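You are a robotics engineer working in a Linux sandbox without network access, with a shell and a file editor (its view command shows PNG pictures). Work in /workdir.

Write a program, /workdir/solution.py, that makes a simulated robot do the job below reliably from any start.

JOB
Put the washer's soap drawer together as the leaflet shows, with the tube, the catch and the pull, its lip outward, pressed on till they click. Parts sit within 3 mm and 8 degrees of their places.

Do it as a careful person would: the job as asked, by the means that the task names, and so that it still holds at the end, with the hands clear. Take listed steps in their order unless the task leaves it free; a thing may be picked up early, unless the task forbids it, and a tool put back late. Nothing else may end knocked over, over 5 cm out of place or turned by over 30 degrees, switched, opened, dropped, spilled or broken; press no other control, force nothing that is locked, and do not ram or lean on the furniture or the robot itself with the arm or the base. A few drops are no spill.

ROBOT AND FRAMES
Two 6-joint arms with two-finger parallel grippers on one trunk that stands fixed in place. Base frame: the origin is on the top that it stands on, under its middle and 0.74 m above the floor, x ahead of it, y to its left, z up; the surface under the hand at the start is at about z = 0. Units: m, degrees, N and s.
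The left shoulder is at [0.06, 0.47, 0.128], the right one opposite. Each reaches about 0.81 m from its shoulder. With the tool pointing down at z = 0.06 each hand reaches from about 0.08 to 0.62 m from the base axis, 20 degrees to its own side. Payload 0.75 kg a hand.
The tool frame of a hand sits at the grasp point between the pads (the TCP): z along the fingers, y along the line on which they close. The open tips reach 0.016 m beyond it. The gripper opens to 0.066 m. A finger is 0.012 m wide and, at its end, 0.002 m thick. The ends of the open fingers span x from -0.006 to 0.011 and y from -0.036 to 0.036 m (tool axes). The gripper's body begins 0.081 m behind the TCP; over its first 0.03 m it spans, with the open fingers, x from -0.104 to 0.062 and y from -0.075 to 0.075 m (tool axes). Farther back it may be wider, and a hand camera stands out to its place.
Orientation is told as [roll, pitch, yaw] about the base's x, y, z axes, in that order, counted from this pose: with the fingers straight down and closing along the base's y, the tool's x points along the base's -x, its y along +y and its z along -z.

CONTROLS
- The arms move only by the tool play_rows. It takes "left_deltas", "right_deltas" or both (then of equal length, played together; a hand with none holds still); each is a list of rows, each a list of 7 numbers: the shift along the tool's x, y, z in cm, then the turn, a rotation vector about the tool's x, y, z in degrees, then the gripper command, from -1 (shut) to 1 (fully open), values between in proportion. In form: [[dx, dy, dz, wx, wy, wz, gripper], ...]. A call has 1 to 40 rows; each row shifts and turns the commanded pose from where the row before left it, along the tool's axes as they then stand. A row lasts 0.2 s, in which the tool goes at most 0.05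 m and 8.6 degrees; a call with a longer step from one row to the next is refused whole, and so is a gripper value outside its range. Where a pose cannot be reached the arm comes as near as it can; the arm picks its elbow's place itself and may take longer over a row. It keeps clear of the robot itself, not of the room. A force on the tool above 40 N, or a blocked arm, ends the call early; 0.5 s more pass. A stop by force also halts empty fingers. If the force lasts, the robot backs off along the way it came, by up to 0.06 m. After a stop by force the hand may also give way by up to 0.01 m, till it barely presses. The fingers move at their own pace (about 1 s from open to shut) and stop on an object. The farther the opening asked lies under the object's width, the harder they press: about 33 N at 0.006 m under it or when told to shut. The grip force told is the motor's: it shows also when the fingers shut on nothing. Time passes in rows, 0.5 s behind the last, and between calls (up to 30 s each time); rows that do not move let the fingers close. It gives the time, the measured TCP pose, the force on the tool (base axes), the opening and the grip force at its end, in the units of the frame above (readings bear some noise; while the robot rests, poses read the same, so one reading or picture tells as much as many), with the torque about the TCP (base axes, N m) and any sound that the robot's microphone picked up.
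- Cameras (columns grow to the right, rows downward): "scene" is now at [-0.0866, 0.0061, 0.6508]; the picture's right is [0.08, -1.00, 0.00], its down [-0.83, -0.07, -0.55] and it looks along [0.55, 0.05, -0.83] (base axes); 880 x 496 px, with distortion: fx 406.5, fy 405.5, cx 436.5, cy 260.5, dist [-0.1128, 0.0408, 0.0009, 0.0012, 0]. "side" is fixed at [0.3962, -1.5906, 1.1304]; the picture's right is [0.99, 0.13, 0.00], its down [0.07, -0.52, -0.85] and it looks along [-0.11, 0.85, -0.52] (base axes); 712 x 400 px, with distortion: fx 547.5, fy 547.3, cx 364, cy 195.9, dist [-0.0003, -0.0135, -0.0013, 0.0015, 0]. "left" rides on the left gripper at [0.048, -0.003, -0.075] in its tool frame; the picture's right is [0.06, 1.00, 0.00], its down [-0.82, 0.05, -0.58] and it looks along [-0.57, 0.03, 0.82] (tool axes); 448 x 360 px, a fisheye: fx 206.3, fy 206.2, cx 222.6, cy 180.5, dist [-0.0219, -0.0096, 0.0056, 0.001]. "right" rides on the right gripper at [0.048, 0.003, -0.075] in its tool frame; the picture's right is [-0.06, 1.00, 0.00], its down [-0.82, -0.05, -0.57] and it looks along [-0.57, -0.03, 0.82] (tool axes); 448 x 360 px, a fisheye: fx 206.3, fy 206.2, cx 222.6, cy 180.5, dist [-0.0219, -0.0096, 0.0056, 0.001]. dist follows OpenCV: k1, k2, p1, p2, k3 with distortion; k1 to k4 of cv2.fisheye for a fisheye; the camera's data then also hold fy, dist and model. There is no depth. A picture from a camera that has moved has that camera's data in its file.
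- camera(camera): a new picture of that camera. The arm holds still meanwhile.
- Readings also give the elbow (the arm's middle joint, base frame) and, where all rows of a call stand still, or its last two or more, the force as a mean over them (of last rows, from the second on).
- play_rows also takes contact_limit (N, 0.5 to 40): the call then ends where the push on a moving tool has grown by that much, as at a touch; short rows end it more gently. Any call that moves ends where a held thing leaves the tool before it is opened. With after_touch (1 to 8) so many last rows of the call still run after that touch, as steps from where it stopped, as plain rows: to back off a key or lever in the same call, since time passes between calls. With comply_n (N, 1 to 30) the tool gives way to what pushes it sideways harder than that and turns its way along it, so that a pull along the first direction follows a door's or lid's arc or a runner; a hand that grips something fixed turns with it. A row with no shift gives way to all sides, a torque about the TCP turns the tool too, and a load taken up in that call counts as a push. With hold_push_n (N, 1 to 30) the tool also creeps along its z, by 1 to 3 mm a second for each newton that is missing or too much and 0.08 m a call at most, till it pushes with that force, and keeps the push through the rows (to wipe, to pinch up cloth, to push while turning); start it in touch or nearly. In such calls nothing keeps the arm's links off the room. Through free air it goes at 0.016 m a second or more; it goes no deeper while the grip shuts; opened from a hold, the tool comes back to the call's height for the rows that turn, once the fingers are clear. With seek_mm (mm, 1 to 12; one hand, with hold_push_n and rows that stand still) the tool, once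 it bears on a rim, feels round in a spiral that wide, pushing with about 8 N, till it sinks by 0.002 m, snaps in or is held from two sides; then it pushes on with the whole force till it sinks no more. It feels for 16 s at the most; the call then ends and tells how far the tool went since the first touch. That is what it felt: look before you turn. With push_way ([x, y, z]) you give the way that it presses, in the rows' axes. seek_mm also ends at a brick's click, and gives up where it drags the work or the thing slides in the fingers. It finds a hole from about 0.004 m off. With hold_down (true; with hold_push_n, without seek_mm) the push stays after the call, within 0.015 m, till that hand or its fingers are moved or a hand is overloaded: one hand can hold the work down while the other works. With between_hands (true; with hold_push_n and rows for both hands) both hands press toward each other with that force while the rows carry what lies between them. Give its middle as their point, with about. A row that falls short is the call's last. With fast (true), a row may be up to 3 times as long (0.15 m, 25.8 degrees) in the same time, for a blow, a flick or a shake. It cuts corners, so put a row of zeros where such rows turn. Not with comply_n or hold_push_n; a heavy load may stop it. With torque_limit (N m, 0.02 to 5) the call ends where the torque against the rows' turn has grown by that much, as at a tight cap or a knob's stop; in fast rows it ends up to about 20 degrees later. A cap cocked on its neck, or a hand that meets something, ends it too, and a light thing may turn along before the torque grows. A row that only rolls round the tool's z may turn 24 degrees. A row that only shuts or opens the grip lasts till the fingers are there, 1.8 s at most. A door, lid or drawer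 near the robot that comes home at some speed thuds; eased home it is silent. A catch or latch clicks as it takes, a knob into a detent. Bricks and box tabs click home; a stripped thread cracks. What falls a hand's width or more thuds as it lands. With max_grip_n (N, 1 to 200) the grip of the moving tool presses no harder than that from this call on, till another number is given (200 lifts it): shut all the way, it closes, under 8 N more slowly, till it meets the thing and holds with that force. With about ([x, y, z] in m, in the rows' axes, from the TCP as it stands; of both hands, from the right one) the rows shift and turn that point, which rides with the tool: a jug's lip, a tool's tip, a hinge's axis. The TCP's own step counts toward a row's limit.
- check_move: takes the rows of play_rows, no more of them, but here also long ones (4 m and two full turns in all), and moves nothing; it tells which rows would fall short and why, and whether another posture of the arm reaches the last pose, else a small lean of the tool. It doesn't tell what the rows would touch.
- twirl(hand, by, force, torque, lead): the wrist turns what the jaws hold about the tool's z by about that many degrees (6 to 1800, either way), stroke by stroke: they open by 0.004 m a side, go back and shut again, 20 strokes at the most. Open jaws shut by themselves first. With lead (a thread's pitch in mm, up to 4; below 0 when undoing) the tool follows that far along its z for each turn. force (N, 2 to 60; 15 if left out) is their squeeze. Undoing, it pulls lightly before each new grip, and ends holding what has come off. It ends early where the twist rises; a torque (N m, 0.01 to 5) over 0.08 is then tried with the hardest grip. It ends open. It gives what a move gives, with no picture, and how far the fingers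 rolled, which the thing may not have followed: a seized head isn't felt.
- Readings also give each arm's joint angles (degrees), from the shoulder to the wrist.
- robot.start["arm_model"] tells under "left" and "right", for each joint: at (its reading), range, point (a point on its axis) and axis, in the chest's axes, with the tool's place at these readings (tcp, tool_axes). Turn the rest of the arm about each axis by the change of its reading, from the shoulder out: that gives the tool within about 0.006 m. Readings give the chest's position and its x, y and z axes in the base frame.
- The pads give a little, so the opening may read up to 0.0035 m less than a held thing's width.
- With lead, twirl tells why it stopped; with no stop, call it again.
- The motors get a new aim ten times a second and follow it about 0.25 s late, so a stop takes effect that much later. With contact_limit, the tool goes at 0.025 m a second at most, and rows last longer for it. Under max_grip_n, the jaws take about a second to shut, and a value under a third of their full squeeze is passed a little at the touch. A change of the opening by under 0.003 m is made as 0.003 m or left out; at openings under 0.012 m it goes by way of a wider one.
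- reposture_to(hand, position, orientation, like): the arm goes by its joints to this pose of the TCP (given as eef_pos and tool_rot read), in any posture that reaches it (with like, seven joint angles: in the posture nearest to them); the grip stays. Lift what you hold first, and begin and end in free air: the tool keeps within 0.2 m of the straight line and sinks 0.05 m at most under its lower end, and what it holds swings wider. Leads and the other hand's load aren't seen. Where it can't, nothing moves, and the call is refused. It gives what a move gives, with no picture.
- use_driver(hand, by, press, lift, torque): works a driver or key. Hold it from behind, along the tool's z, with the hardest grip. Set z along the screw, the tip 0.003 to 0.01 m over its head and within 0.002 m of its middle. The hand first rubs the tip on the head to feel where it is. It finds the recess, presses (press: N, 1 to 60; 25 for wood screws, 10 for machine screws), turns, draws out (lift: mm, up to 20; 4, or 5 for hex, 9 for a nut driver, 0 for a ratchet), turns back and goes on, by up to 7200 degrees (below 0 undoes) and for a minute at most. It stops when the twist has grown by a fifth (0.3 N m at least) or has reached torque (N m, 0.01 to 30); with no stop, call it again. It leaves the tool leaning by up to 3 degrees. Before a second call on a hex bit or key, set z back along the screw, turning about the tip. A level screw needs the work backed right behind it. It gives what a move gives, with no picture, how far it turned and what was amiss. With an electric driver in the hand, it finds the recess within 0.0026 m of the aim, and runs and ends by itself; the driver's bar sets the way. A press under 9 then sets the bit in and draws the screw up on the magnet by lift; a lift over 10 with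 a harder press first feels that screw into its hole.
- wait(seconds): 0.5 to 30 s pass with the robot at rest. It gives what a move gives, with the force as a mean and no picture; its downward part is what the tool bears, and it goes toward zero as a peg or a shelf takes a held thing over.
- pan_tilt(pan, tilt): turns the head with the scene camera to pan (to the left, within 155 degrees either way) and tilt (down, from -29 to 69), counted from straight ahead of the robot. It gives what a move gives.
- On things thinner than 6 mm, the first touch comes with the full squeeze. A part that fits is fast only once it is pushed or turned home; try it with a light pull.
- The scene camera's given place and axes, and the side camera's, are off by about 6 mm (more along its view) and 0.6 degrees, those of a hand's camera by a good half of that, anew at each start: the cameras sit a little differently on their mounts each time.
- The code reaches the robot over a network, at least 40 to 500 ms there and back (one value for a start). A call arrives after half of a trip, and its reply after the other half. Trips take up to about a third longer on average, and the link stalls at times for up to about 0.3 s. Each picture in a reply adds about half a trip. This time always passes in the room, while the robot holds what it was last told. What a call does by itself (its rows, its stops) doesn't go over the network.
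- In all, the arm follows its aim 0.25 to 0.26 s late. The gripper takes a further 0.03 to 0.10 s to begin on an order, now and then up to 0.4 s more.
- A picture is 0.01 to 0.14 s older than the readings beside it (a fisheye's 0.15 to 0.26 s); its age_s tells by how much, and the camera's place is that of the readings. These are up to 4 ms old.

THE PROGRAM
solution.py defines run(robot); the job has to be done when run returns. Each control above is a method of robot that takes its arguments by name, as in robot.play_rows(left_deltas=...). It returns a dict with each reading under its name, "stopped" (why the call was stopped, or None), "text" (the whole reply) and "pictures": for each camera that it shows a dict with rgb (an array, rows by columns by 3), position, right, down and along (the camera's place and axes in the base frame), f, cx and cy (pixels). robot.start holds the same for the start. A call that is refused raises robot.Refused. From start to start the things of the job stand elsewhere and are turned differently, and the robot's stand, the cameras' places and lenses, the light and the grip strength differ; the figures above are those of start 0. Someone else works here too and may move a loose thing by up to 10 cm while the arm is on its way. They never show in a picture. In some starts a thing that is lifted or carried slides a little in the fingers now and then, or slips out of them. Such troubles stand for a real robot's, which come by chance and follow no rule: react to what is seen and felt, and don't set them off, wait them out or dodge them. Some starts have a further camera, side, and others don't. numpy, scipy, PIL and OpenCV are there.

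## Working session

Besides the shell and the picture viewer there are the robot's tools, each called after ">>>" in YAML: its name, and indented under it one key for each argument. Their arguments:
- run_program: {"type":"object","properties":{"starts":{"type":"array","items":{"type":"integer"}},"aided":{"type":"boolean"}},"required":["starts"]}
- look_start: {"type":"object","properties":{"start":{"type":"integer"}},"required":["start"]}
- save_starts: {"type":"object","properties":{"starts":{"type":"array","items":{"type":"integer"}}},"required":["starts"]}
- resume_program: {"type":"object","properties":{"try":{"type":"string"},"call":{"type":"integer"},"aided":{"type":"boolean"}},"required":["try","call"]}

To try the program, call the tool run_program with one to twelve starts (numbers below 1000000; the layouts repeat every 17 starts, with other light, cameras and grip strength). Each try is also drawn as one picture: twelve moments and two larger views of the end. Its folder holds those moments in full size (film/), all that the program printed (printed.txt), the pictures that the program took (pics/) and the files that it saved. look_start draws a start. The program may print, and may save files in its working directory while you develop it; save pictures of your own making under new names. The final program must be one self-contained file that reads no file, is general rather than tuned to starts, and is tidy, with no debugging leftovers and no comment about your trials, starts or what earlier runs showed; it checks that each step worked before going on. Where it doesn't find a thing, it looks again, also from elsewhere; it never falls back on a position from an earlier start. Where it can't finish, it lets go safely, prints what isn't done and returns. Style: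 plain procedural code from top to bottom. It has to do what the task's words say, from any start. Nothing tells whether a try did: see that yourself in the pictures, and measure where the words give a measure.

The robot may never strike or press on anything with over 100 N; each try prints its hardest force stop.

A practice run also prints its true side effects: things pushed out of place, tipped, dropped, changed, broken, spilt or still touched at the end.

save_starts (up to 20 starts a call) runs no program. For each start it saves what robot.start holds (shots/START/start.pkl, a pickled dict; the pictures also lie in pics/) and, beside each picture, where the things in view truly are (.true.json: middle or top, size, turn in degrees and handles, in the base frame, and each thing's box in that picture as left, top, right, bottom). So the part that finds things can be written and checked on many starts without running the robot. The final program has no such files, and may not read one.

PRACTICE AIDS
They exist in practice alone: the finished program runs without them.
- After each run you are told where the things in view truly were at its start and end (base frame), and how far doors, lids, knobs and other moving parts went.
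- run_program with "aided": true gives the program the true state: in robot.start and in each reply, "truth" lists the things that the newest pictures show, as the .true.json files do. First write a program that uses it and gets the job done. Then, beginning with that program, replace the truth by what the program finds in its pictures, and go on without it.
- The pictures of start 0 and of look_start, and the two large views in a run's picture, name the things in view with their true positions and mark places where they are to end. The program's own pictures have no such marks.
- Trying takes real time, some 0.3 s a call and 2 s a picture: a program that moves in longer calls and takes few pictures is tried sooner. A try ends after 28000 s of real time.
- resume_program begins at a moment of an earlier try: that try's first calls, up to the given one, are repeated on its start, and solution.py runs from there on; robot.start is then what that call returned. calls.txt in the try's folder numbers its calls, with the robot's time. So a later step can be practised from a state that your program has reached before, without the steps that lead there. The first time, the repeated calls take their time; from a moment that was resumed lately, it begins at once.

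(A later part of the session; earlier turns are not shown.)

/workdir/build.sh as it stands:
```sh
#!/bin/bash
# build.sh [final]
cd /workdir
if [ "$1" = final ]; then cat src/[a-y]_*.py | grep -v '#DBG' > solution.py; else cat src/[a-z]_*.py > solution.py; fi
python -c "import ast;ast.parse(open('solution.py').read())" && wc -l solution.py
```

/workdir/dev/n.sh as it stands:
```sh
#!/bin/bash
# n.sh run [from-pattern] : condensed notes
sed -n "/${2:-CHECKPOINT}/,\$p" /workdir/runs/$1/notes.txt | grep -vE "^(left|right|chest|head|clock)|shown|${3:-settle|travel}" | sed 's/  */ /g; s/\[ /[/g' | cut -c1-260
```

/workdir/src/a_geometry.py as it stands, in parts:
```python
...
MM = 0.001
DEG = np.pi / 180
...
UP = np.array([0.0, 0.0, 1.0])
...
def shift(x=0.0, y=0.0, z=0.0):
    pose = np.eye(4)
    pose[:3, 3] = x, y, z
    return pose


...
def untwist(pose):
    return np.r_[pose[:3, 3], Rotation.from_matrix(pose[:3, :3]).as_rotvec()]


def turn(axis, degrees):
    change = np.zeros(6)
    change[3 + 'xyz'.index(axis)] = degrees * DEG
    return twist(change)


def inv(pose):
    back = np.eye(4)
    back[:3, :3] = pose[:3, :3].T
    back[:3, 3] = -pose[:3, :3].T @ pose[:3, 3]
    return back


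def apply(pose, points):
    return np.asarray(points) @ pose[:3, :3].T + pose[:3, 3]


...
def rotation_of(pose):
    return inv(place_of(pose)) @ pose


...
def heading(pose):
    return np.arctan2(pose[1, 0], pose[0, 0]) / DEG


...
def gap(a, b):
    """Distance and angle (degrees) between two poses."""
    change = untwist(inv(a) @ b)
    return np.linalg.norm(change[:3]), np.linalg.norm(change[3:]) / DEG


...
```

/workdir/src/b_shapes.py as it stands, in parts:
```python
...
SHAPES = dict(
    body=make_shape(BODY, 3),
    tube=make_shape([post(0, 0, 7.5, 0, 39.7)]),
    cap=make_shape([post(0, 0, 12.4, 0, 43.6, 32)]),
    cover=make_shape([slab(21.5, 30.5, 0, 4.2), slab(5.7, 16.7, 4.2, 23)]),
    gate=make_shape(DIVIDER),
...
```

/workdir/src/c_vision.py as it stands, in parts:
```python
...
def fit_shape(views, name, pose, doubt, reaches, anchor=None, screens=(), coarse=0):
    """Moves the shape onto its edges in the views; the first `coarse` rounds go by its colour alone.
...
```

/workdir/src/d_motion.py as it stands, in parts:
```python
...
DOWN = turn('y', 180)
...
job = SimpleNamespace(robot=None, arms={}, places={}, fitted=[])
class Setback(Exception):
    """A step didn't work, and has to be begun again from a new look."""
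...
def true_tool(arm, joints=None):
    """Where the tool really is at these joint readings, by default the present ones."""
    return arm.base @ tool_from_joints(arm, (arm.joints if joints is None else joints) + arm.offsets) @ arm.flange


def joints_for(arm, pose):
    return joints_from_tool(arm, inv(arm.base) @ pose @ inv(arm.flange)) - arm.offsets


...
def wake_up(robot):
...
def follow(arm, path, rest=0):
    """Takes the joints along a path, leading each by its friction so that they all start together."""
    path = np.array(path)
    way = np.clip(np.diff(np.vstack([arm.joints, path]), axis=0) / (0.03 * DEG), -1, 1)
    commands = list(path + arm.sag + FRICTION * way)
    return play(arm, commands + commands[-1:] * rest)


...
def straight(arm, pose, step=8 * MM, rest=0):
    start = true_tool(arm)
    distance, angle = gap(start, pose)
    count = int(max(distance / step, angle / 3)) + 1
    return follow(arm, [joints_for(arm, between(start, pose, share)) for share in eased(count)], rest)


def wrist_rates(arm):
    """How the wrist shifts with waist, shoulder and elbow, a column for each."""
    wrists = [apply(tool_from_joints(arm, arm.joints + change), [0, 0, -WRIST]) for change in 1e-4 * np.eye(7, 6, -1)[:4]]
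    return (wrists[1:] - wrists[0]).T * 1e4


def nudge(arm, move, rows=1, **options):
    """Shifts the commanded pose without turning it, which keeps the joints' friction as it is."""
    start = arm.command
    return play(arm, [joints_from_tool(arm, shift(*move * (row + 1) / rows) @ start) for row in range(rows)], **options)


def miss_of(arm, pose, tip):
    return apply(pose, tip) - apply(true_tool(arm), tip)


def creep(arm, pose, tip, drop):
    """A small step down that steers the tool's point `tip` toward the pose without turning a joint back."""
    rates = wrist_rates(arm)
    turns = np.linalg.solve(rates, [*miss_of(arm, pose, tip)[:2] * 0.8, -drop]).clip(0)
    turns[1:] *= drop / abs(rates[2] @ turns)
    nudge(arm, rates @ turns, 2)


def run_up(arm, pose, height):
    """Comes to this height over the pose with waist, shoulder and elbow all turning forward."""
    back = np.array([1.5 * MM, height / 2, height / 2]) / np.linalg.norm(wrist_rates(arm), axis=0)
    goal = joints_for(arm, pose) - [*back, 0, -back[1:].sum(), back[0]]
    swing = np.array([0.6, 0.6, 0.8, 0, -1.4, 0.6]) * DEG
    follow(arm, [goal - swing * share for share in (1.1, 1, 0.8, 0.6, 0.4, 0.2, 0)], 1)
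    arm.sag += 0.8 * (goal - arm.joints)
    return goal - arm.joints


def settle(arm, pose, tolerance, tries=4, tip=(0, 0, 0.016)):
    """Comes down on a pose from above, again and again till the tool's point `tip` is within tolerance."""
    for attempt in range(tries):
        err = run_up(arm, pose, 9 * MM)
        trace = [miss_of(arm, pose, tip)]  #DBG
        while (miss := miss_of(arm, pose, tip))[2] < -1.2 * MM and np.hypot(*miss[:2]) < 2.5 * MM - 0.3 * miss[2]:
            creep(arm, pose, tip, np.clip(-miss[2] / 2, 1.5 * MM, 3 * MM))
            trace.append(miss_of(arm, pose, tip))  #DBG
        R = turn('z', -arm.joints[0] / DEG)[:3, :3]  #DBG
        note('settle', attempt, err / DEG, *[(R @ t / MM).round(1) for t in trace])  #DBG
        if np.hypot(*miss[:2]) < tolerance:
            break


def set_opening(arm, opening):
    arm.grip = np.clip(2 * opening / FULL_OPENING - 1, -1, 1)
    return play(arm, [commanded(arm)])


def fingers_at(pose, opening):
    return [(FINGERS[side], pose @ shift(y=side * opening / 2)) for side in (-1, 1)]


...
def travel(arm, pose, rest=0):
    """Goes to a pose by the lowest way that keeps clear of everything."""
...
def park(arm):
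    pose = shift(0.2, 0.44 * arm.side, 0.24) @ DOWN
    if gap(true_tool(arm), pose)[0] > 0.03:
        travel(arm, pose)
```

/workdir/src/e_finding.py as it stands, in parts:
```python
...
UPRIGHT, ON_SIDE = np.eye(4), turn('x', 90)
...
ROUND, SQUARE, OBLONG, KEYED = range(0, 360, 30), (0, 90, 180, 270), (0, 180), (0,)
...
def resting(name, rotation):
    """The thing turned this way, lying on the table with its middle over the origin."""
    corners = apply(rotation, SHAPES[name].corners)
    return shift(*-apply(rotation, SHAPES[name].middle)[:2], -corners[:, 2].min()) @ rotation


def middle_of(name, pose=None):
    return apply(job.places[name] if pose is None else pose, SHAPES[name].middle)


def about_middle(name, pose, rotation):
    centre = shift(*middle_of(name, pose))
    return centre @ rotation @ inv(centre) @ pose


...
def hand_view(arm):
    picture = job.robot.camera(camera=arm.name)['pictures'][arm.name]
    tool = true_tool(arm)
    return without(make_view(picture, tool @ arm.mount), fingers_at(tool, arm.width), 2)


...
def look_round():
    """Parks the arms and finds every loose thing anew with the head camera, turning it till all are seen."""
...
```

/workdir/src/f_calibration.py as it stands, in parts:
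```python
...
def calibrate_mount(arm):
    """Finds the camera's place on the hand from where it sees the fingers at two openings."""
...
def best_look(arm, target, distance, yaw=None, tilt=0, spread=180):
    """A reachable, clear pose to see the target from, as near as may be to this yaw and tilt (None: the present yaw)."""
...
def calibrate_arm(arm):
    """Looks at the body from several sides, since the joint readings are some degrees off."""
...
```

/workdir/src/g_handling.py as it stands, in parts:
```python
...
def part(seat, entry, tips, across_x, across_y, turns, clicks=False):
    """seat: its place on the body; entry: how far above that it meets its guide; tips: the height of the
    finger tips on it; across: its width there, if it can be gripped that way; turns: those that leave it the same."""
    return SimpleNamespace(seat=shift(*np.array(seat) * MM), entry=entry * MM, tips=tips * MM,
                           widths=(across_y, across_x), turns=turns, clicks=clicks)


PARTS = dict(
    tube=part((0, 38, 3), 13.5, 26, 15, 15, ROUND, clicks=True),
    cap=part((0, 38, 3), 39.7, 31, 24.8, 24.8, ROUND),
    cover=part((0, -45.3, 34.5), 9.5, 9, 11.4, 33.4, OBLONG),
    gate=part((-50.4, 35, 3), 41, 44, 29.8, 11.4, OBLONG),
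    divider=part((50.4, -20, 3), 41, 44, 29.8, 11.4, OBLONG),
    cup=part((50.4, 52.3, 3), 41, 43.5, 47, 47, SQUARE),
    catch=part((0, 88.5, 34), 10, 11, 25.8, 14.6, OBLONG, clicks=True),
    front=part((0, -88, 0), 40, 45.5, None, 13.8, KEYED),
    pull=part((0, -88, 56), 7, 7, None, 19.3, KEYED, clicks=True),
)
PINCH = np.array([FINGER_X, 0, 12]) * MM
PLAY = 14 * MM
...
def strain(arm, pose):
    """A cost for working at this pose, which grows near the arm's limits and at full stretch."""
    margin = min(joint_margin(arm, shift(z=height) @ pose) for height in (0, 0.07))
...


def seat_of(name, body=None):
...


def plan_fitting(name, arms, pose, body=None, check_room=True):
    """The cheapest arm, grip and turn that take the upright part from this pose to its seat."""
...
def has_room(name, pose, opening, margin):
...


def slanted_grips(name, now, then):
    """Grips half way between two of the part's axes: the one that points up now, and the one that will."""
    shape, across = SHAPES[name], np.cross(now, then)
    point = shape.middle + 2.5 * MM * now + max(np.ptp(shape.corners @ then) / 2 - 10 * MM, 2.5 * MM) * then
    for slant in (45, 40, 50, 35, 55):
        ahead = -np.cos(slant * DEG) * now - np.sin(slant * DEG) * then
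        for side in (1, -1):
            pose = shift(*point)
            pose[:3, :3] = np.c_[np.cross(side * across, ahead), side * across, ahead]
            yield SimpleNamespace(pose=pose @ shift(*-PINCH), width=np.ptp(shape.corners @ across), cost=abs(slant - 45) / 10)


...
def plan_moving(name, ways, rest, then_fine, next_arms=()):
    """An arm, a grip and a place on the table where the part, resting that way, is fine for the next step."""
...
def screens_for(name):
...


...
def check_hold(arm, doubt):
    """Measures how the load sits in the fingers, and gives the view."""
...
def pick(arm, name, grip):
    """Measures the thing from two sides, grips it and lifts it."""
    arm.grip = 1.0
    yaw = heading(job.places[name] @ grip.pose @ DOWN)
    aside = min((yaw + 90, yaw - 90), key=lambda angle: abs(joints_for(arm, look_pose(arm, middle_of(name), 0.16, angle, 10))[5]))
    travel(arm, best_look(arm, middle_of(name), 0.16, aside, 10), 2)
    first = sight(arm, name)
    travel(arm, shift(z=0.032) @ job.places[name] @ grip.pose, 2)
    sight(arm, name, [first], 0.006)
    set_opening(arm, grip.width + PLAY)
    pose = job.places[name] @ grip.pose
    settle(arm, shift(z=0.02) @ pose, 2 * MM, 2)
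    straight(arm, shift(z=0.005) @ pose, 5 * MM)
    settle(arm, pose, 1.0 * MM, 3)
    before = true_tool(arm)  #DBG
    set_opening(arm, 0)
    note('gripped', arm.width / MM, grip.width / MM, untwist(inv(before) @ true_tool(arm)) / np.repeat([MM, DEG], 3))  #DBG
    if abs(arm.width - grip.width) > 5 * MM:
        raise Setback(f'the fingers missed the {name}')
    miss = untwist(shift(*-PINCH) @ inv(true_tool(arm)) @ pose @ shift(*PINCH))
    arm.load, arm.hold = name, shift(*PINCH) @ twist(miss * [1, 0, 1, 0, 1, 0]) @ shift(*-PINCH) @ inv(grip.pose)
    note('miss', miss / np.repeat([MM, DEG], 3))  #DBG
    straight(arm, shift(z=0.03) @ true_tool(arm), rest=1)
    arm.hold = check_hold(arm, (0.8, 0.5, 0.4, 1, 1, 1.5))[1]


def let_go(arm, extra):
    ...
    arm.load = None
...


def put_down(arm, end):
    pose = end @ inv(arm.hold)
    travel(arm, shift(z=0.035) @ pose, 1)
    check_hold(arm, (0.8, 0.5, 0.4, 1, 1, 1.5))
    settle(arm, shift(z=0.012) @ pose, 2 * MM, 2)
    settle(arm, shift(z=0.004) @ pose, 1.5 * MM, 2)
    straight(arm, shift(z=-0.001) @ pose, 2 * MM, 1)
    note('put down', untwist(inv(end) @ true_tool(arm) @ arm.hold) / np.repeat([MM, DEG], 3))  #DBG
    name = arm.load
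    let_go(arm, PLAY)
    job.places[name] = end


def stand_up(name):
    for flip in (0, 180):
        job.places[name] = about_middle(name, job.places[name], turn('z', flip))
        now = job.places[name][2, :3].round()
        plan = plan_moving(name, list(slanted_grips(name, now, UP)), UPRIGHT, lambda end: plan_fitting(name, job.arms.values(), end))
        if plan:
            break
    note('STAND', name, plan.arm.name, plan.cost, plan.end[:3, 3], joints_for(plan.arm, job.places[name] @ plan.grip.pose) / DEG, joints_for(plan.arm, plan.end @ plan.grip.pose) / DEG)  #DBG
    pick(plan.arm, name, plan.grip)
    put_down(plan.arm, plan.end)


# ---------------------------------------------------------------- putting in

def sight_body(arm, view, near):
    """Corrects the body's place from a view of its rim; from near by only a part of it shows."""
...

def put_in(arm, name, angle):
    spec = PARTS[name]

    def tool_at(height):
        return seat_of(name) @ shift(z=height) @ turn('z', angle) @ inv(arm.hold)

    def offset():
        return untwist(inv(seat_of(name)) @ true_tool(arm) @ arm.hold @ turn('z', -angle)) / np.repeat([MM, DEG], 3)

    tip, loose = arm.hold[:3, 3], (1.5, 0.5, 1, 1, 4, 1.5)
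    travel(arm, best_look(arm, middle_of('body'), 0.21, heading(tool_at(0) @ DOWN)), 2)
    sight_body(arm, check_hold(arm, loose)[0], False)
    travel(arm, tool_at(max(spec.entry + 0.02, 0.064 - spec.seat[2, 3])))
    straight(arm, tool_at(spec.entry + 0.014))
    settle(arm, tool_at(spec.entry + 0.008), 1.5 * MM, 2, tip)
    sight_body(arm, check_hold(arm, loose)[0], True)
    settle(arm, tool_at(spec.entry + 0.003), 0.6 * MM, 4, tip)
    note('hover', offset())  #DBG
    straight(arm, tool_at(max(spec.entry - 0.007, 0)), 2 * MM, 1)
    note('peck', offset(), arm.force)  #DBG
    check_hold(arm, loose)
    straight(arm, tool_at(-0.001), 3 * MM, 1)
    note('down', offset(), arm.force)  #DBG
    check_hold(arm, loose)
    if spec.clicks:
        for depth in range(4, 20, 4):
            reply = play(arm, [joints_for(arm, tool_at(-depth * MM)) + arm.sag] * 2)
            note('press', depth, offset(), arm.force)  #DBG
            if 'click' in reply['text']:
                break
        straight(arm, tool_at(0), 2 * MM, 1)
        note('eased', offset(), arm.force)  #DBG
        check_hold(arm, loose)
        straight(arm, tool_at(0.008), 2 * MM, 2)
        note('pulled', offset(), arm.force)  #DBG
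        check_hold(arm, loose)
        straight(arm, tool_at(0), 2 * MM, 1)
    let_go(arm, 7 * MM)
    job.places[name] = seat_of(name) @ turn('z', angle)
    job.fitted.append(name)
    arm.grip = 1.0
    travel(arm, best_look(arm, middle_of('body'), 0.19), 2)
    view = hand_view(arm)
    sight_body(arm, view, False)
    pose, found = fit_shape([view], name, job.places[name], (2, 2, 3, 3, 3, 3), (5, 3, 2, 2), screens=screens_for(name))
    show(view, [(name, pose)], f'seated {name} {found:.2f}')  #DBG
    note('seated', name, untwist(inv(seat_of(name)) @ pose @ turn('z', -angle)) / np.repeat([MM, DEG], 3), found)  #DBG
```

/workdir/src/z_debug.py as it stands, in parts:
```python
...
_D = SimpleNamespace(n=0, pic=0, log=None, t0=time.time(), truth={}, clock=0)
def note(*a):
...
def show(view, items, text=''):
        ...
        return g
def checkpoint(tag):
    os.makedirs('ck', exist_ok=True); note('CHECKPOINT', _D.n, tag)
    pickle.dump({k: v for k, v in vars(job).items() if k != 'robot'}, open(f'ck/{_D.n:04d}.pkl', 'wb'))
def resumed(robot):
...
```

```bash
cd /workdir; for s in 4 5; do dev/n.sh 019_start$s POSE travel | cut -d']' -f2-; done
```

```text
 POSE left 12 [-69.08 38.34 65.59 -8.25 66.96 42.06]
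 settle 0 [0.35 -0.22 0.08 -0.3 0.07 0.14] [0.3 3.8 -7. ] [-0.7 -0. -4.1] [1. -0.1 -0.2]
 settle 1 [-0.18 -0.33 0.04 -0. -0.02 -0.31] [0.7 0.3 -5.9] [0.3 0.4 -5. ] [-0.5 0.2 -2.7] [0. 0.1 -1.8] [0.8 0.3 1.2]
 settle 2 [0.08 -0.09 -0.07 0.01 -0.16 0.05] [1.8 2.7 -7.3] [0.9 0.9 -6.3] [-0.2 -0.3 -3.8] [-0.9 -0.1 -1.9] [-0.7 -1.8 -0.3]
 settle 3 [-0.14 -0.08 0.08 0.07 0.15 -0.07] [-0.4 0.9 -8.5] [-0.3 0.2 -6. ] [0.2 -0. -4.1] [0.7 -0.4 -2.2] [0.3 -0.4 -1.5] [-0.5 -0.9 0.4]
 after [0. -0.7 3.5] [-0.8 -0.8 5.6] [-0.44 -0.06 -0.04]
 POSE left 24 [-68.59 35.64 72.62 17.16 53.06 -43.54]
 settle 0 [0.03 0.46 -0.34 -0.1 0.04 0.59] [1. 0.9 -10.9] [0. 0. -7.9] [-0.8 -0.1 -5.6] [-0.7 -0.1 -2.1] [0.6 0. 0.4]
 settle 1 [0.15 -0.32 0.2 -0.12 -0.13 0.12] [-0.4 1.7 -7. ] [-0.3 0.3 -5.3] [-0.2 -0.3 -3.4] [-0.2 -0.1 -1.9] [-0.4 -0.1 -0.8]
 after [-0.4 -1.2 1. ] [0.8 -1.3 5.1] [0.12 -0.32 -0.02]
 POSE left 0 [-75.32 29.66 78.62 0. 71.72 -84.5 ]
 settle 0 [0.17 0.3 -0.05 -0.19 -0.03 0.24] [0.4 2. -10.4] [0. -0.1 -7.7] [-0.4 -0. -4.4] [-0.7 -0.2 -2.2] [-0.8 -0.2 -1. ]
 settle 1 [-0.05 0.04 -0.2 -0.01 0.06 0.07] [1.2 1.1 -7.8] [0.2 0.1 -4.2] [-1.2 -0.8 -4. ] [-0.5 -1. -1.3] [-0.7 -1. -0.3]
 settle 2 [-0. 0.04 0.15 0.01 -0.09 -0.29] [-0.2 1.5 -9.5] [-0.9 0.5 -6.9] [-0.1 0.4 -3.6] [-0.2 -0.7 -2.6] [0.6 -1.1 -0. ]
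 settle 3 [-0.03 0.04 -0.16 0.01 0.22 0.29] [0.3 1.3 -8. ] [-0.8 0.6 -6.6] [-0.9 0.5 -3.8] [0.7 -0.9 -0.2]
 after [-0.1 -0.6 1.2] [0.2 -1. 4.1] [-0.18 -0.13 0.32]
 POSE left 0 [-76.73 24.2 86.75 0. 69.04 -40.12]
 settle 0 [0.21 0.2 0.02 0.01 -0.08 -0.09] [0.2 3. -9.8] [-1.2 -0. -6.7] [0.8 -0.2 -3.3] [-0.3 -0.1 -1.6] [-0.2 -0.1 -0.4]
 after [-0.1 -0. 1.9] [0.6 -1.7 4.9] [-0.06 -0.08 -0.29]
 POSE left -12 [-64.7 29.79 79.48 5.75 59.92 152.96]
 settle 0 [0.04 0.11 0.1 0.08 -0.2 0.11] [0.3 2. -9.7] [0.3 -0.2 -6.3] [0.1 -0.2 -3. ] [-0. -0.5 -1.2]
 after [-0.6 -0.8 1. ] [0. -0.9 2.9] [-0.07 0.06 0.15]
 POSE left 0 [-60.29 38.49 64.56 -0. 76.95 13.79]
 settle 0 [0.01 0.19 -0.07 0.07 0.17 -0.12] [-0. 1.9 -9.8] [0.1 -0.2 -7. ] [-0.7 -0.5 -3.9] [0.2 -0.6 -1.1]
 settle 1 [-0.07 -0.33 0.12 -0.05 -0.4 -0.08] [2. 0.7 -6.5] [1. -0.2 -3.6] [0.9 -0.2 -1.6] [0.1 -0.3 -0. ]
 after [-0.6 -0.9 2.3] [-2.5 -0.7 3.4] [0.26 0.18 -0.02]
 POSE right 24 [64.84 36.12 71.84 21.09 57.33 -57.32]
 settle 0 [0.03 -0.4 0.11 0.56 -0.14 0.04] [0.6 2.8 -5.1] [0.3 0.8 -3.4] [-0.3 -0.2 -0.7]
 after [0.3 -0.2 1.5] [-0.2 -0.3 3.6] [-0.33 -0.24 0.37]
 POSE right 0 [77.93 40.67 60.92 -0. 78.4 16.99]
 settle 0 [0.02 -0.04 0.02 0.06 0.21 -0.13] [-0.3 1.9 -8.4] [0. 0.5 -6.1] [-0. -1.2 -3.3] [-0.1 -1.2 -0.8]
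 settle 1 [-0. -0.37 0.31 -0.05 -0.45 0.36] [1.4 1.3 -7.1] [-0.1 0.4 -5.3] [-0.7 0.3 -2.6] [0.7 -0.6 -0.1]
 settle 2 [0.09 0.12 -0.29 0.06 0.36 -0.06] [0.5 2.5 -8.2] [0.2 -0.2 -6. ] [-0.1 -0.4 -4. ] [-0.5 -0.4 -1.4] [0.3 -0.3 1. ]
 after [0.6 -0.5 2.6] [0.2 -0.5 4.5] [0.4 -0.11 -0.15]
 POSE right 0 [70. 34.75 70.64 0. 74.61 -35.94]
 settle 0 [0.23 0.3 0.03 -0.04 -0.11 0.2 ] [0.4 3.2 -11.1] [1.2 1.7 -7.2] [0.3 -0. -4. ] [-0.7 -0.6 -2.8] [-1. -0.9 -1.5] [0.8 -0.7 1.8]
 settle 1 [0.09 -0.02 -0.53 -0.08 0.49 0.26] [1.3 1.9 -5.7] [0.3 0.2 -5.6] [-1.1 0.3 -3.2] [-0.1 0. -1.4] [-0.5 -0.2 0. ]
 after [0.7 -0.4 3.2] [-0.4 -0.7 5.9] [0.32 -0.01 0.25]
 POSE right 0 [77.56 29.05 79.55 0. 71.39 -27.03]
 settle 0 [0.15 0.61 -0.4 -0. 0.23 -0.15] [1. 2.6 -11. ] [0.2 0.6 -7.8] [0.9 -0.7 -4.7] [0.8 -0.8 -2.7] [0.3 -0.9 -0.1]
 settle 1 [0.04 -0.05 0.36 -0.19 -0.4 0.2 ] [0. 1. -9.9] [0. 0.8 -6.5] [0.1 -0.8 -3.1] [0.4 -0.9 -1.7] [0.2 -0.8 0.4]
 settle 2 [-0.1 0.02 0.01 0.19 -0.17 -0.05] [0.9 1.5 -8.7] [-0.1 0.8 -5.6] [0.3 0.1 -2.9] [-0.3 0. -1.3] [0. -0.1 0.5]
 after [-0.3 -0. 2.6] [-0. -0.2 5.2] [-0.07 -0.12 0.21]
 POSE right 0 [64.88 29.41 79. -0. 71.59 150.7 ]
 settle 0 [0.3 0.11 -0.03 -0.25 0.13 0.19] [-0.2 2.8 -9.1] [0.2 -0. -6.4] [-0.6 -0. -3.3] [-0.4 -0.3 -1.7] [0. -0.2 -0.2]
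 after [-0.3 -0.4 1.7] [0.2 -0.5 3.2] [0.4 0.03 -0.18]
 POSE right 12 [71.72 22.16 90.51 1.28 55.39 -5.7 ]
 settle 0 [-0.05 0.07 0.06 0.09 -0.23 -0.04] [0.6 1.5 -8.9] [-0.4 -0.4 -6.5] [-0.4 -0.3 -3.2] [-0.1 -0.6 -1.8] [0.2 -0.4 -0.5]
 after [-0. -0.5 1.4] [0.1 -0.3 4.4] [-0.14 -0.17 -0.04]
 POSE left -12 [-72.32 50.61 44.68 7.28 94.25 37.39]
 settle 0 [0.13 -1.15 -0.37 -0.34 0.14 0.1 ] [3.3 1.1 2.8]
 settle 1 [0.03 -0.08 -0.06 -0.05 0.05 -0.15] [1.1 1.5 -7.8] [0.2 1. -7.8] [-0.7 -0.8 -5.8] [-0.3 -0.9 -3.4] [-0.4 -0.9 -1.4] [-0.4 -1. -0.9]
 settle 2 [-0.02 0.28 0.06 0.02 -0.48 0.24] [2.4 1.4 -11.8] [0.5 0.8 -10.2] [0.5 -0. -7.1] [-1.3 -0.7 -4.6] [-0.2 -1. -1.1]
 settle 3 [0.08 -0.05 -0.14 -0.02 0.21 0.11] [0.7 2.1 -7.6] [-0.8 -0.1 -7.1] [-0.8 -0.3 -4. ] [-0.1 -0.3 -0.9]
 after [0.1 -0.2 1. ] [-0.8 -0.7 1.4] [-0.51 -0.23 -0.01]
 POSE left 0 [-67.4 33.65 72.4 0. 73.95 -58.02]
 settle 0 [-0.13 0.49 0.11 0.06 0.06 -0.07] [-1. 0.8 -13. ] [0.5 0.2 -9.2] [-0.6 -0.4 -6.5] [1.5 -0.2 -2.5] [1. -0.2 -2.1] [0.4 -0.3 -0.7]
 after [-0.7 -0.7 2. ] [0.1 -0.9 5. ] [-0.54 -0.21 0.07]
 POSE left 12 [-61.83 43.11 57.57 -11.18 74.26 66.46]
 settle 0 [-0.08 -0.12 0.18 -0.1 0.02 -0.56] [-0.1 0.6 -8.5] [0.8 -0.8 -4.6] [-0. -1. -2.7] [0.3 -1.1 -1.4] [-0.5 -1.1 -0.2]
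 settle 1 [-0.04 -0.29 -0.32 -0.02 0.08 -0.08] [2.4 1.3 -4.3] [2.1 -0.8 -3.4] [1.5 -0.6 -2.7] [0.8 -0.9 -2. ] [1.3 -0.6 0.9]
 settle 2 [0.12 0.19 -0.17 -0.13 0.14 0.32] [1.1 2.3 -9.4] [-0.1 -0.4 -9. ] [-0.6 -0.6 -6.5] [0.4 -0.7 -1.9] [0.2 -1.1 -1.4] [-0.3 -1.1 -0.9]
 settle 3 [-0.22 0.26 -0.25 0.25 -0.2 -0.1 ] [2.5 0.9 -9.8] [1.7 0.3 -7.7] [1.4 0.1 -4.2] [0.4 -0. -1.8] [-0.2 0. -0.8]
 after [-1.8 -0.2 0.7] [-2.8 -0.5 2. ] [-0.36 0.02 -0.13]
 POSE left -12 [-67.12 52.42 41.43 10.41 80.04 119.92]
 settle 0 [0.24 -0.34 0.45 -0.06 -0.26 0.08] [0.4 3.6 -7.9] [-0.4 0.1 -6.4] [-0.3 -0.8 -2.9] [-0.6 -1. -1.5] [-0.5 -0.9 0.1]
 settle 1 [-0.03 -0.01 -0.6 0.07 0.5 0.12] [1.7 1.5 -5.5] [1.2 1.3 -5. ] [1.2 -1.8 -4.3] [0.7 -1.7 -0.5]
 settle 2 [-0.02 -0.42 0.25 -0.06 -0.37 -0.23] [2. 0.9 -6. ] [0.3 0.2 -6. ] [-0.8 -0. -5.4] [0.5 -0.2 -1.1]
 after [0.2 -0.3 -0.7] [-1.2 -0.3 1.8] [-0.11 -0.08 -0.23]
 POSE left -12 [-73.29 33.05 74.4 9.38 80.36 48.43]
 settle 0 [0.05 0.57 -0.12 0.1 0.11 0.14] [-0.2 2. -12.1] [0.3 0.5 -9.8] [0.1 -0.1 -6.4] [-0.2 -0.5 -2.6] [0.2 -0.5 -1.5] [0.1 -0.5 -0.4]
 after [-0.4 -0.5 1.9] [0.9 -0.7 4.9] [-0.5 -0.02 0.06]
 POSE left 12 [-71.36 33.54 73.37 8.15 63.77 -40.71]
 settle 0 [-0.09 0.3 -0.02 0.05 -0.04 0.02] [0.3 0.8 -10.9] [-0.2 0.1 -7.5] [0.2 -0.2 -5.6] [0.2 -0.3 -2.5] [-0.5 -0.5 -1.3] [-0.3 -0.6 0.3]
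 settle 1 [0.05 -0.02 0.04 -0.08 -0.01 0.25] [0. 1.4 -8.6] [-0.3 0.4 -6.4] [-0.2 0.2 -3.5] [-0.3 0.1 -0.5]
 after [0.4 0.3 2.4] [0.3 -0.7 3.7] [-0.19 -0.11 0.23]
 POSE right 12 [67.21 34.83 71.32 -0.94 61.89 4.35]
 settle 0 [-0.26 -0.31 -0.46 0.57 0.22 -0.72] [2.3 1.5 -3.3] [2.2 -0.1 -0.8]
 settle 1 [-0.08 -0.44 -0.14 0.12 0.17 0.06] [0.9 1.5 -4. ] [0.7 0.6 -3.5] [0.7 0.3 -1.4] [-0.1 -0.3 -0.5]
 after [-1.3 -0.4 0.2] [-1. -0.4 2.8] [-0.18 -0.13 0.14]
 POSE right 0 [62.28 33.8 72.17 -0. 74.04 140.61]
 settle 0 [0.2 0.51 -0.25 -0.12 0.03 0.37] [1.1 2.6 -11.3] [-0.3 0.5 -7.8] [-0.4 0.5 -4. ] [0.5 -0.4 -1.2] [0.2 -0.4 -0.9]
 after [-0.4 -0.9 1.4] [-0.8 -0.6 3.4] [0.31 -0.04 0.13]
 POSE right 0 [65.32 36.04 68.56 -0. 75.4 31.2 ]
 settle 0 [0.09 -0.1 -0.07 0.04 0.03 0.26] [0.8 2.4 -7.4] [0. 0.1 -5.4] [-0.5 -0.2 -3. ] [0.4 -0.2 0.2]
 after [0. -0.3 1.9] [0.1 -0.1 3.7] [-0.14 0.03 0.28]
 POSE right -12 [73.41 37.2 67.71 -8. 84.15 -40.33]
 settle 0 [0.07 -0.08 0.14 -0.01 -0.04 0.08] [0.1 1.9 -8.6] [0.1 0.5 -5.6] [-0.2 -0.1 -2.9] [0. -0.6 -1.2]
 after [0.8 -0.7 0.9] [0. -0.8 3.7] [0.05 0.13 -0.1 ]
 POSE right 0 [74.82 28.4 80.54 -0. 71.06 15.54]
 settle 0 [-0.15 0.19 -0.12 0.1 -0.1 -0.46] [1.2 0.7 -9.2] [0.6 0.7 -6.5] [-0.8 0.2 -4. ] [0. 0.4 -1.6] [-0.3 -0.6 -1.1]
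 settle 1 [0.02 -0.09 0.29 0.07 -0.32 0.02] [0.1 2. -9.2] [-0.3 0.1 -6.4] [0.5 0.2 -3.3] [0.1 0. -0.9]
 after [-0.5 0.1 1.2] [0.3 0.1 3.1] [-0.05 -0.09 0.02]
 POSE right -12 [74.17 50.23 45.36 -11.54 87.79 -73.29]
 settle 0 [0.11 -0.16 -0.38 -0.15 0.41 0.11] [1.5 1.9 -5.2] [1. -0.5 -4.5] [0.9 0.1 -1.7] [1.2 -0. 0.5]
 settle 1 [0.04 0.1 0.07 0.12 -0.4 0.08] [2.5 2.3 -10.2] [1.5 0.8 -8.7] [0.6 0.6 -5. ] [-0.1 0.4 -2.9] [0.1 0. -0.3]
 after [0.1 -1.4 2.7] [0. -1.5 5.2] [-0.27 -0.07 0. ]
```

```bash
cd /workdir; python - <<'E'
s=open('src/d_motion.py').read()
a=s.index("def creep("); b=s.index("def set_opening")
s=s[:a]+'''def creep(arm, pose, tip, drop):
    """A small step down that steers the tool's point `tip` toward the pose without turning a joint back."""
    rates = wrist_rates(arm)
    turns = np.linalg.solve(rates, [*miss_of(arm, pose, tip)[:2] * 0.65, -drop])
    turns[0] -= 0.025 * DEG
    turns[1:] = turns[1:].clip(0) * drop / abs(rates[2, 1:] @ turns[1:].clip(0))
    nudge(arm, rates @ turns, 2)


def run_up(arm, pose, height):
    """Comes to this height over the pose with waist, shoulder and elbow all turning forward."""
    back = np.array([1.2 * MM, height / 2, height / 2]) / np.linalg.norm(wrist_rates(arm), axis=0)
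    goal = joints_for(arm, pose) - [*back, 0, -back[1:].sum(), back[0]]
    swing = np.array([0.6, 0.7, 0.8, 0, -1.5, 0.6]) * DEG
    follow(arm, [goal - swing * share for share in (1.1, 1, 0.8, 0.6, 0.4, 0.2, 0)], 1)
    error = goal - arm.joints
    arm.sag += error - 0.4 * error.clip(-0.4 * DEG, 0.4 * DEG)
    note('run up', error / DEG)  #DBG


def settle(arm, pose, tolerance, tries=4, tip=(0, 0, 0.016)):
    """Comes down on a pose from above, again and again till the tool's point `tip` is within tolerance."""
    for _ in range(tries):
        run_up(arm, pose, 9 * MM)
        trace = [miss_of(arm, pose, tip)]  #DBG
        for _ in range(8):
            miss = miss_of(arm, pose, tip)
            if miss[2] > -1.2 * MM or np.hypot(*miss[:2]) > 2.5 * MM - 0.3 * miss[2]:
                break
            creep(arm, pose, tip, np.clip(-miss[2] / 2, 1.5 * MM, 3 * MM))
            trace.append(miss_of(arm, pose, tip))  #DBG
        note('settle', *[(turn('z', -arm.joints[0] / DEG)[:3, :3] @ t / MM).round(1) for t in trace])  #DBG
        if np.hypot(*miss[:2]) < tolerance:
            break


def lower(arm, pose, tip, step, patience=5 * MM):
    """Goes on down to the pose, unless the tool lags by `patience`; gives the height that is left."""
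    left, lag = -miss_of(arm, pose, tip)[2], 0.0
    while left > 0.5 * MM and lag < patience:
        drop = np.clip(left, 2 * MM, step)
        creep(arm, pose, tip, drop)
        before, left = left, -miss_of(arm, pose, tip)[2]
        lag = max(0.0, lag + drop - (before - left))
        note('lower', miss_of(arm, pose, tip) / MM, lag / MM, arm.force)  #DBG
    return left


'''+s[b:]
open('src/d_motion.py','w').write(s)

s=open('src/g_handling.py').read()
a=s.index("PARTS = dict("); b=s.index("PINCH =")
s=s[:a]+'''PARTS = dict(
    tube=part((0, 38, 4), 12, 26, 15, 15, ROUND, clicks=True),
    cap=part((0, 38, 12), 32, 31, 24.8, 24.8, ROUND),
    cover=part((0, -45.3, 35), 9, 9, 11.4, 33.4, OBLONG),
    gate=part((-50.4, 35, 4), 40, 44, 29.8, 11.4, OBLONG),
    divider=part((50.4, -20, 4), 40, 44, 29.8, 11.4, OBLONG),
    cup=part((50.4, 52.3, 4), 40, 43.5, 47, 47, SQUARE),
    catch=part((0, 88.5, 34), 10, 11, 25.8, 14.6, OBLONG, clicks=True),
    front=part((0, -88, 0), 44, 45.5, None, 13.8, KEYED),
    pull=part((0, -88, 56), 7, 5, None, 19.3, KEYED, clicks=True),
)
'''+s[b:]
s=s.replace('''    settle(arm, shift(z=0.02) @ pose, 2 * MM, 2)
    straight(arm, shift(z=0.005) @ pose, 5 * MM)
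    settle(arm, pose, 1.0 * MM, 3)
''','''    run_up(arm, pose, 0.02)
    settle(arm, pose, 1.2 * MM, 3)
''')
s=s.replace('''    settle(arm, shift(z=0.012) @ pose, 2 * MM, 2)
    settle(arm, shift(z=0.004) @ pose, 1.5 * MM, 2)
    straight(arm, shift(z=-0.001) @ pose, 2 * MM, 1)
''','''    run_up(arm, pose, 0.022)
    run_up(arm, pose, 0.012)
    lower(arm, shift(z=-0.001) @ pose, PINCH, 3 * MM)
''')
a=s.index("def stand_up("); b=s.index("# ---------------------------------------------------------------- putting in")
s=s[:a]+'''def stand_up(name):
    arms = job.arms.values()
    now = job.places[name][2, :3].round()
    ways = list(slanted_grips(name, now, UP))
    plan = plan_moving(name, ways, UPRIGHT, lambda end: plan_fitting(name, arms, end))
    if plan is None:
        plan = plan_moving(name, list(slanted_grips(name, now, UP, (0, 12, -12))), rotation_of(job.places[name]),
                           lambda end: any(strain(arm, end @ grip.pose) + grip.cost < 1.5 and has_room(name, end @ grip.pose, grip.width + PLAY, 8 * MM) for arm in arms for grip in ways))
    note('STAND', name, plan.arm.name, plan.cost, plan.end[:3, 3], joints_for(plan.arm, job.places[name] @ plan.grip.pose) / DEG, joints_for(plan.arm, plan.end @ plan.grip.pose) / DEG)  #DBG
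    park(job.arms['left' if plan.arm.name == 'right' else 'right'])
    pick(plan.arm, name, plan.grip)
    put_down(plan.arm, plan.end)


'''+s[b:]
s=s.replace("def slanted_grips(name, now, then):","def slanted_grips(name, now, then, slants=(45, 40, 50, 35, 55)):").replace("for slant in (45, 40, 50, 35, 55):","for slant in slants:").replace("cost=abs(slant - 45) / 10","cost=abs(slant - slants[0]) / 10")
s=s.replace("point = shape.middle + 2.5 * MM * now + max(np.ptp(shape.corners @ then) / 2 - 10 * MM, 2.5 * MM) * then","point = shape.middle + 2.5 * MM * now + max(np.ptp(shape.corners @ then) / 2 - 10 * MM, 2.5 * MM) * then * (slants[0] > 0)")
a=s.index("def put_in(")
s=s[:a]+'''def put_in(arm, name, angle):
    spec = PARTS[name]

    def tool_at(height):
        return seat_of(name) @ shift(z=height) @ turn('z', angle) @ inv(arm.hold)

    def offset():
        return untwist(inv(seat_of(name)) @ true_tool(arm) @ arm.hold @ turn('z', -angle)) / np.repeat([MM, DEG], 3)

    loose = (1.5, 0.5, 1, 1, 4, 1.5)
    travel(arm, best_look(arm, middle_of('body'), 0.21, heading(tool_at(0) @ DOWN)), 2)
    sight_body(arm, check_hold(arm, loose)[0], False)
    travel(arm, tool_at(max(spec.entry + 0.03, 0.064 - spec.seat[2, 3])))
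    run_up(arm, tool_at(spec.entry), 0.02)
    for attempt in range(4):
        run_up(arm, tool_at(spec.entry), 0.011)
        view, hold = check_hold(arm, loose)
        sight_body(arm, view, True)
        tip = arm.hold[:3, 3]
        settle(arm, tool_at(spec.entry + 0.002), 0.6 * MM, 4, tip)
        note('hover', offset())  #DBG
        left = lower(arm, tool_at(max(spec.entry - 0.008, 0)), tip, 2.5 * MM)
        note('peck', left / MM, offset(), arm.force, truth(name))  #DBG
        if left < 5 * MM:
            break
        check_hold(arm, loose)
        straight(arm, tool_at(spec.entry + 0.012), 3 * MM)
    else:
        raise Setback('blocked')
    check_hold(arm, loose)
    left = lower(arm, tool_at(-0.001), tip, 5 * MM)
    note('down', left / MM, offset(), arm.force, truth(name))  #DBG
    check_hold(arm, loose)
    if spec.clicks:
        for depth in range(5):
            reply = nudge(arm, -4 * MM * UP, 2)
            note('press', depth, offset(), arm.force, truth(name))  #DBG
            if 'click' in reply['text']:
                break
        straight(arm, true_tool(arm), 2 * MM, 1)
        note('eased', offset(), arm.force)  #DBG
        check_hold(arm, loose)
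    let_go(arm, 7 * MM)
    job.places[name] = seat_of(name) @ turn('z', angle)
    job.fitted.append(name)
    arm.grip = 1.0
    travel(arm, best_look(arm, middle_of('body'), 0.19), 2)
    view = hand_view(arm)
    sight_body(arm, view, False)
    pose, found = fit_shape([view], name, job.places[name], (2, 2, 3, 3, 3, 3), (5, 3, 2, 2), screens=screens_for(name))
    show(view, [(name, pose)], f'seated {name} {found:.2f}')  #DBG
    note('seated', name, untwist(inv(seat_of(name)) @ pose @ turn('z', -angle)) / np.repeat([MM, DEG], 3), found, truth(name))  #DBG
'''
open('src/g_handling.py','w').write(s)
s=open('src/z_debug.py').read()
s=s.replace("def checkpoint(","""TN=dict(body='soap drawer body',tube='siphon tube',cap='siphon cap',cover='softener cover',gate='liquid gate',divider='soak divider',cup='bleach cup',catch='release catch',front='drawer front',pull='drawer pull',holder='divider holder')
def truth(name):
    t, b = _D.truth.get(TN[name]), _D.truth.get(TN['body'])
    if not t or not b: return ''
    B = shift(*b['centre']) @ turn('z', b['yaw']) @ shift(*-SHAPES['body'].middle)
    return f"TRUE {apply(inv(B), t['centre'])[:2] / MM} z{t['foot_top_z']} tilt {t['tilt']} yaw {t['yaw'] - b['yaw']} body {b['centre'][:2]} {b['yaw']}"
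def checkpoint(""")
open('src/z_debug.py','w').write(s)
E
cat > src/y_task.py <<'E'


def prepare(robot):
    wake_up(robot)
    look_round()
    for arm in job.arms.values():
        calibrate_mount(arm)
        for attempt in range(3):
            try:
                calibrate_arm(arm)
                break
            except Setback as setback:
                note('SETBACK', setback)
                look_round()
    for name in ('tube', 'catch', 'pull', 'front'):
        t = _D.truth[TN[name]]
        want = turn('z', t['yaw'] + 90 * (name == 'tube')) @ (ON_SIDE if t['tilt'] > 45 else UPRIGHT)
        if (job.places[name][2, 2] > 0.5) != (want[2, 2] > 0.5):
            job.places[name] = shift(*middle_of(name)[:2]) @ resting(name, want)
        elif gap(rotation_of(job.places[name]), want)[1] > 90:
            job.places[name] = about_middle(name, job.places[name], turn('z', 180))


def run(robot):
    if not resumed(robot):
        prepare(robot)
    for name in ('tube', 'front', 'pull', 'catch'):
        if name in job.fitted:
            continue
        checkpoint(name)
        while job.places[name][2, 2] < 0.5:
            stand_up(name)
            checkpoint(name + ' stood')
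        plan = plan_fitting(name, job.arms.values(), job.places[name])
        if plan is None:
            note('NO PLAN', name)
            continue
        note('PLAN', name, plan.arm.name, plan.cost, plan.grip.cost, plan.angle)
        park(job.arms['left' if plan.arm.name == 'right' else 'right'])
        pick(plan.arm, name, plan.grip)
        put_in(plan.arm, name, plan.angle)
E
./build.sh
```

```text
1342 solution.py
```

>>> run_program:
  starts: [5,13,1]
  aided: true

```text
start 5: the program ran to its end; ended at 303 s after 169 calls; force stops 0; side effects: none; picture: runs/020_start5/film.png
truly, at the start (base frame, m): soap drawer body middle [0.154, -0.039, 0.022], turned 93.0 degrees; siphon cap middle [0.053, -0.205, 0.022], turned 111.0 degrees; softener cover middle [0.271, -0.247, 0.012], turned -110.0 degrees; liquid gate middle [0.283, 0.039, 0.033], turned -90.0 degrees; soak divider middle [0.336, 0.039, 0.033], turned -90.0 degrees; bleach cup middle [0.392, -0.321, 0.027], turned -67.0 degrees; drawer front middle [0.059, 0.146, 0.032], turned -85.0 degrees; siphon tube middle [0.182, -0.226, 0.008], turned 109.0 degrees; release catch middle [0.04, -0.289, 0.008], turned -68.0 degrees; drawer pull middle [0.241, 0.275, 0.007], turned -117.0 degrees; soap drawer leaflet middle [0.5, 0.067, 0.133], turned -91.0 degrees
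truly, at the end (base frame, m): soap drawer body middle [0.155, -0.035, 0.022], turned 92.0 degrees; siphon cap middle [0.053, -0.205, 0.022], turned 111.0 degrees; softener cover middle [0.271, -0.247, 0.012], turned -110.0 degrees; liquid gate middle [0.286, 0.092, 0.033], turned -90.0 degrees; soak divider middle [0.337, 0.039, 0.033], turned -90.0 degrees; bleach cup middle [0.392, -0.321, 0.027], turned -67.0 degrees; drawer front middle [0.298, -0.025, 0.023], turned 104.0 degrees; siphon tube middle [0.121, -0.036, 0.024], turned 35.0 degrees; release catch middle [0.04, -0.289, 0.008], turned -68.0 degrees; drawer pull middle [0.241, 0.275, 0.007], turned -117.0 degrees; divider holder middle [0.31, 0.039, 0.011], turned -90.0 degrees; soap drawer leaflet middle [0.5, 0.067, 0.133], turned -91.0 degrees

    run_up(arm, tool_at(spec.entry), 0.02)
    ~~~~~~^^^^^^^^^^^^^^^^^^^^^^^^^^^^^^^^
  File "solution.py", line 581, in run_up
    follow(arm, [goal - swing * share for share in (1.1, 1, 0.8, 0.6, 0.4, 0.2, 0)], 1)
    ~~~~~~^^^^^^^^^^^^^^^^^^^^^^^^^^^^^^^^^^^^^^^^^^^^^^^^^^^^^^^^^^^^^^^^^^^^^^^^^^^^^
  File "solution.py", line 537, in follow
    return play(arm, commands + commands[-1:] * rest)
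  File "solution.py", line 524, in play
    raise Setback(reply['stopped'])
<run_path>.Setback: stopped in row 7 (left hand): the held thing left the tool; the commanded pose is now the measured one

real 392 cpu 30 calls 169

start 13: the program ran to its end; ended at 480 s after 315 calls; force stops 0; side effects: none; picture: runs/020_start13/film.png
truly, at the start (base frame, m): soap drawer body middle [0.261, 0.001, 0.022], turned -91.0 degrees; siphon cap middle [0.277, -0.122, 0.022], turned 90.0 degrees; softener cover middle [0.266, -0.348, 0.012], turned 153.0 degrees; liquid gate middle [0.325, 0.177, 0.033], turned -71.0 degrees; soak divider middle [0.376, 0.195, 0.033], turned -71.0 degrees; bleach cup middle [0.354, -0.291, 0.027], turned 147.0 degrees; drawer front middle [0.19, 0.247, 0.032], turned -61.0 degrees; siphon tube middle [0.106, -0.149, 0.008], turned 24.0 degrees; release catch middle [0.091, -0.056, 0.008], turned -89.0 degrees; drawer pull middle [0.329, 0.393, 0.007], turned 37.0 degrees; divider holder middle [0.351, 0.186, 0.011], turned -71.0 degrees; soap drawer leaflet middle [0.579, -0.012, 0.133], turned -78.0 degrees
truly, at the end (base frame, m): soap drawer body middle [0.266, -0.004, 0.022], turned -90.0 degrees; siphon cap middle [0.277, -0.122, 0.022], turned 90.0 degrees; softener cover middle [0.266, -0.348, 0.012], turned 153.0 degrees; liquid gate middle [0.325, 0.177, 0.033], turned -71.0 degrees; soak divider middle [0.376, 0.195, 0.033], turned -71.0 degrees; bleach cup middle [0.354, -0.291, 0.027], turned 147.0 degrees; drawer front middle [0.174, -0.003, 0.032], turned -90.0 degrees; siphon tube middle [0.3, -0.004, 0.024], turned -166.0 degrees; release catch middle [0.35, -0.004, 0.045], turned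 -89.0 degrees; drawer pull middle [0.171, -0.003, 0.063], turned -90.0 degrees; divider holder middle [0.351, 0.186, 0.011], turned -71.0 degrees; soap drawer leaflet middle [0.579, -0.012, 0.133], turned -78.0 degrees
real 629 cpu 36 calls 315

start 1: the program ran to its end; ended at 593 s after 328 calls; force stops 1, the hardest at 42 N; side effects: sd catch is still touched; picture: runs/020_start1/film.png
truly, at the start (base frame, m): soap drawer body middle [0.19, -0.012, 0.022], turned -162.0 degrees; siphon cap middle [0.344, -0.016, 0.022], turned -70.0 degrees; softener cover middle [0.327, -0.279, 0.012], turned -85.0 degrees; liquid gate middle [0.341, 0.205, 0.033], turned -118.0 degrees; soak divider middle [0.388, 0.18, 0.033], turned -118.0 degrees; bleach cup middle [0.454, -0.027, 0.027], turned 0.0 degrees; drawer front middle [0.256, 0.292, 0.032], turned -107.0 degrees; siphon tube middle [0.335, 0.077, 0.008], turned 62.0 degrees; release catch middle [0.397, -0.196, 0.008], turned -37.0 degrees; drawer pull middle [0.135, 0.242, 0.007], turned -112.0 degrees; divider holder middle [0.365, 0.193, 0.011], turned -118.0 degrees; soap drawer leaflet middle [0.607, -0.01, 0.133], turned -88.0 degrees
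truly, at the end (base frame, m): soap drawer body middle [0.196, -0.014, 0.022], turned -161.0 degrees; siphon cap middle [0.344, -0.016, 0.022], turned -70.0 degrees; softener cover middle [0.327, -0.279, 0.012], turned -85.0 degrees; liquid gate middle [0.341, 0.205, 0.033], turned -118.0 degrees; soak divider middle [0.388, 0.18, 0.033], turned -118.0 degrees; bleach cup middle [0.454, -0.027, 0.027], turned 0.0 degrees; drawer front middle [0.165, 0.073, 0.032], turned -161.0 degrees; siphon tube middle [0.207, -0.045, 0.025], turned 168.0 degrees; release catch middle [0.224, -0.093, 0.044], turned -161.0 degrees; drawer pull middle [0.164, 0.075, 0.063], turned -161.0 degrees; divider holder middle [0.365, 0.193, 0.011], turned -118.0 degrees; soap drawer leaflet middle [0.607, -0.01, 0.133], turned -88.0 degrees
, line 1289, in run
    put_in(plan.arm, name, plan.angle)
    ~~~~~~^^^^^^^^^^^^^^^^^^^^^^^^^^^^
  File "solution.py", line 1232, in put_in
    reply = nudge(arm, -4 * MM * UP, 2)
  File "solution.py", line 560, in nudge
    return play(arm, [joints_from_tool(arm, shift(*move * (row + 1) / rows) @ start) for row in range(rows)], **options)
  File "solution.py", line 524, in play
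    raise Setback(reply['stopped'])
<run_path>.Setback: stopped in row 2 (right hand): the force on the tool passed its limit at 42 N (the readings are from after the stop); the commanded pose is now the measured one

real 780 cpu 41 calls 328
```

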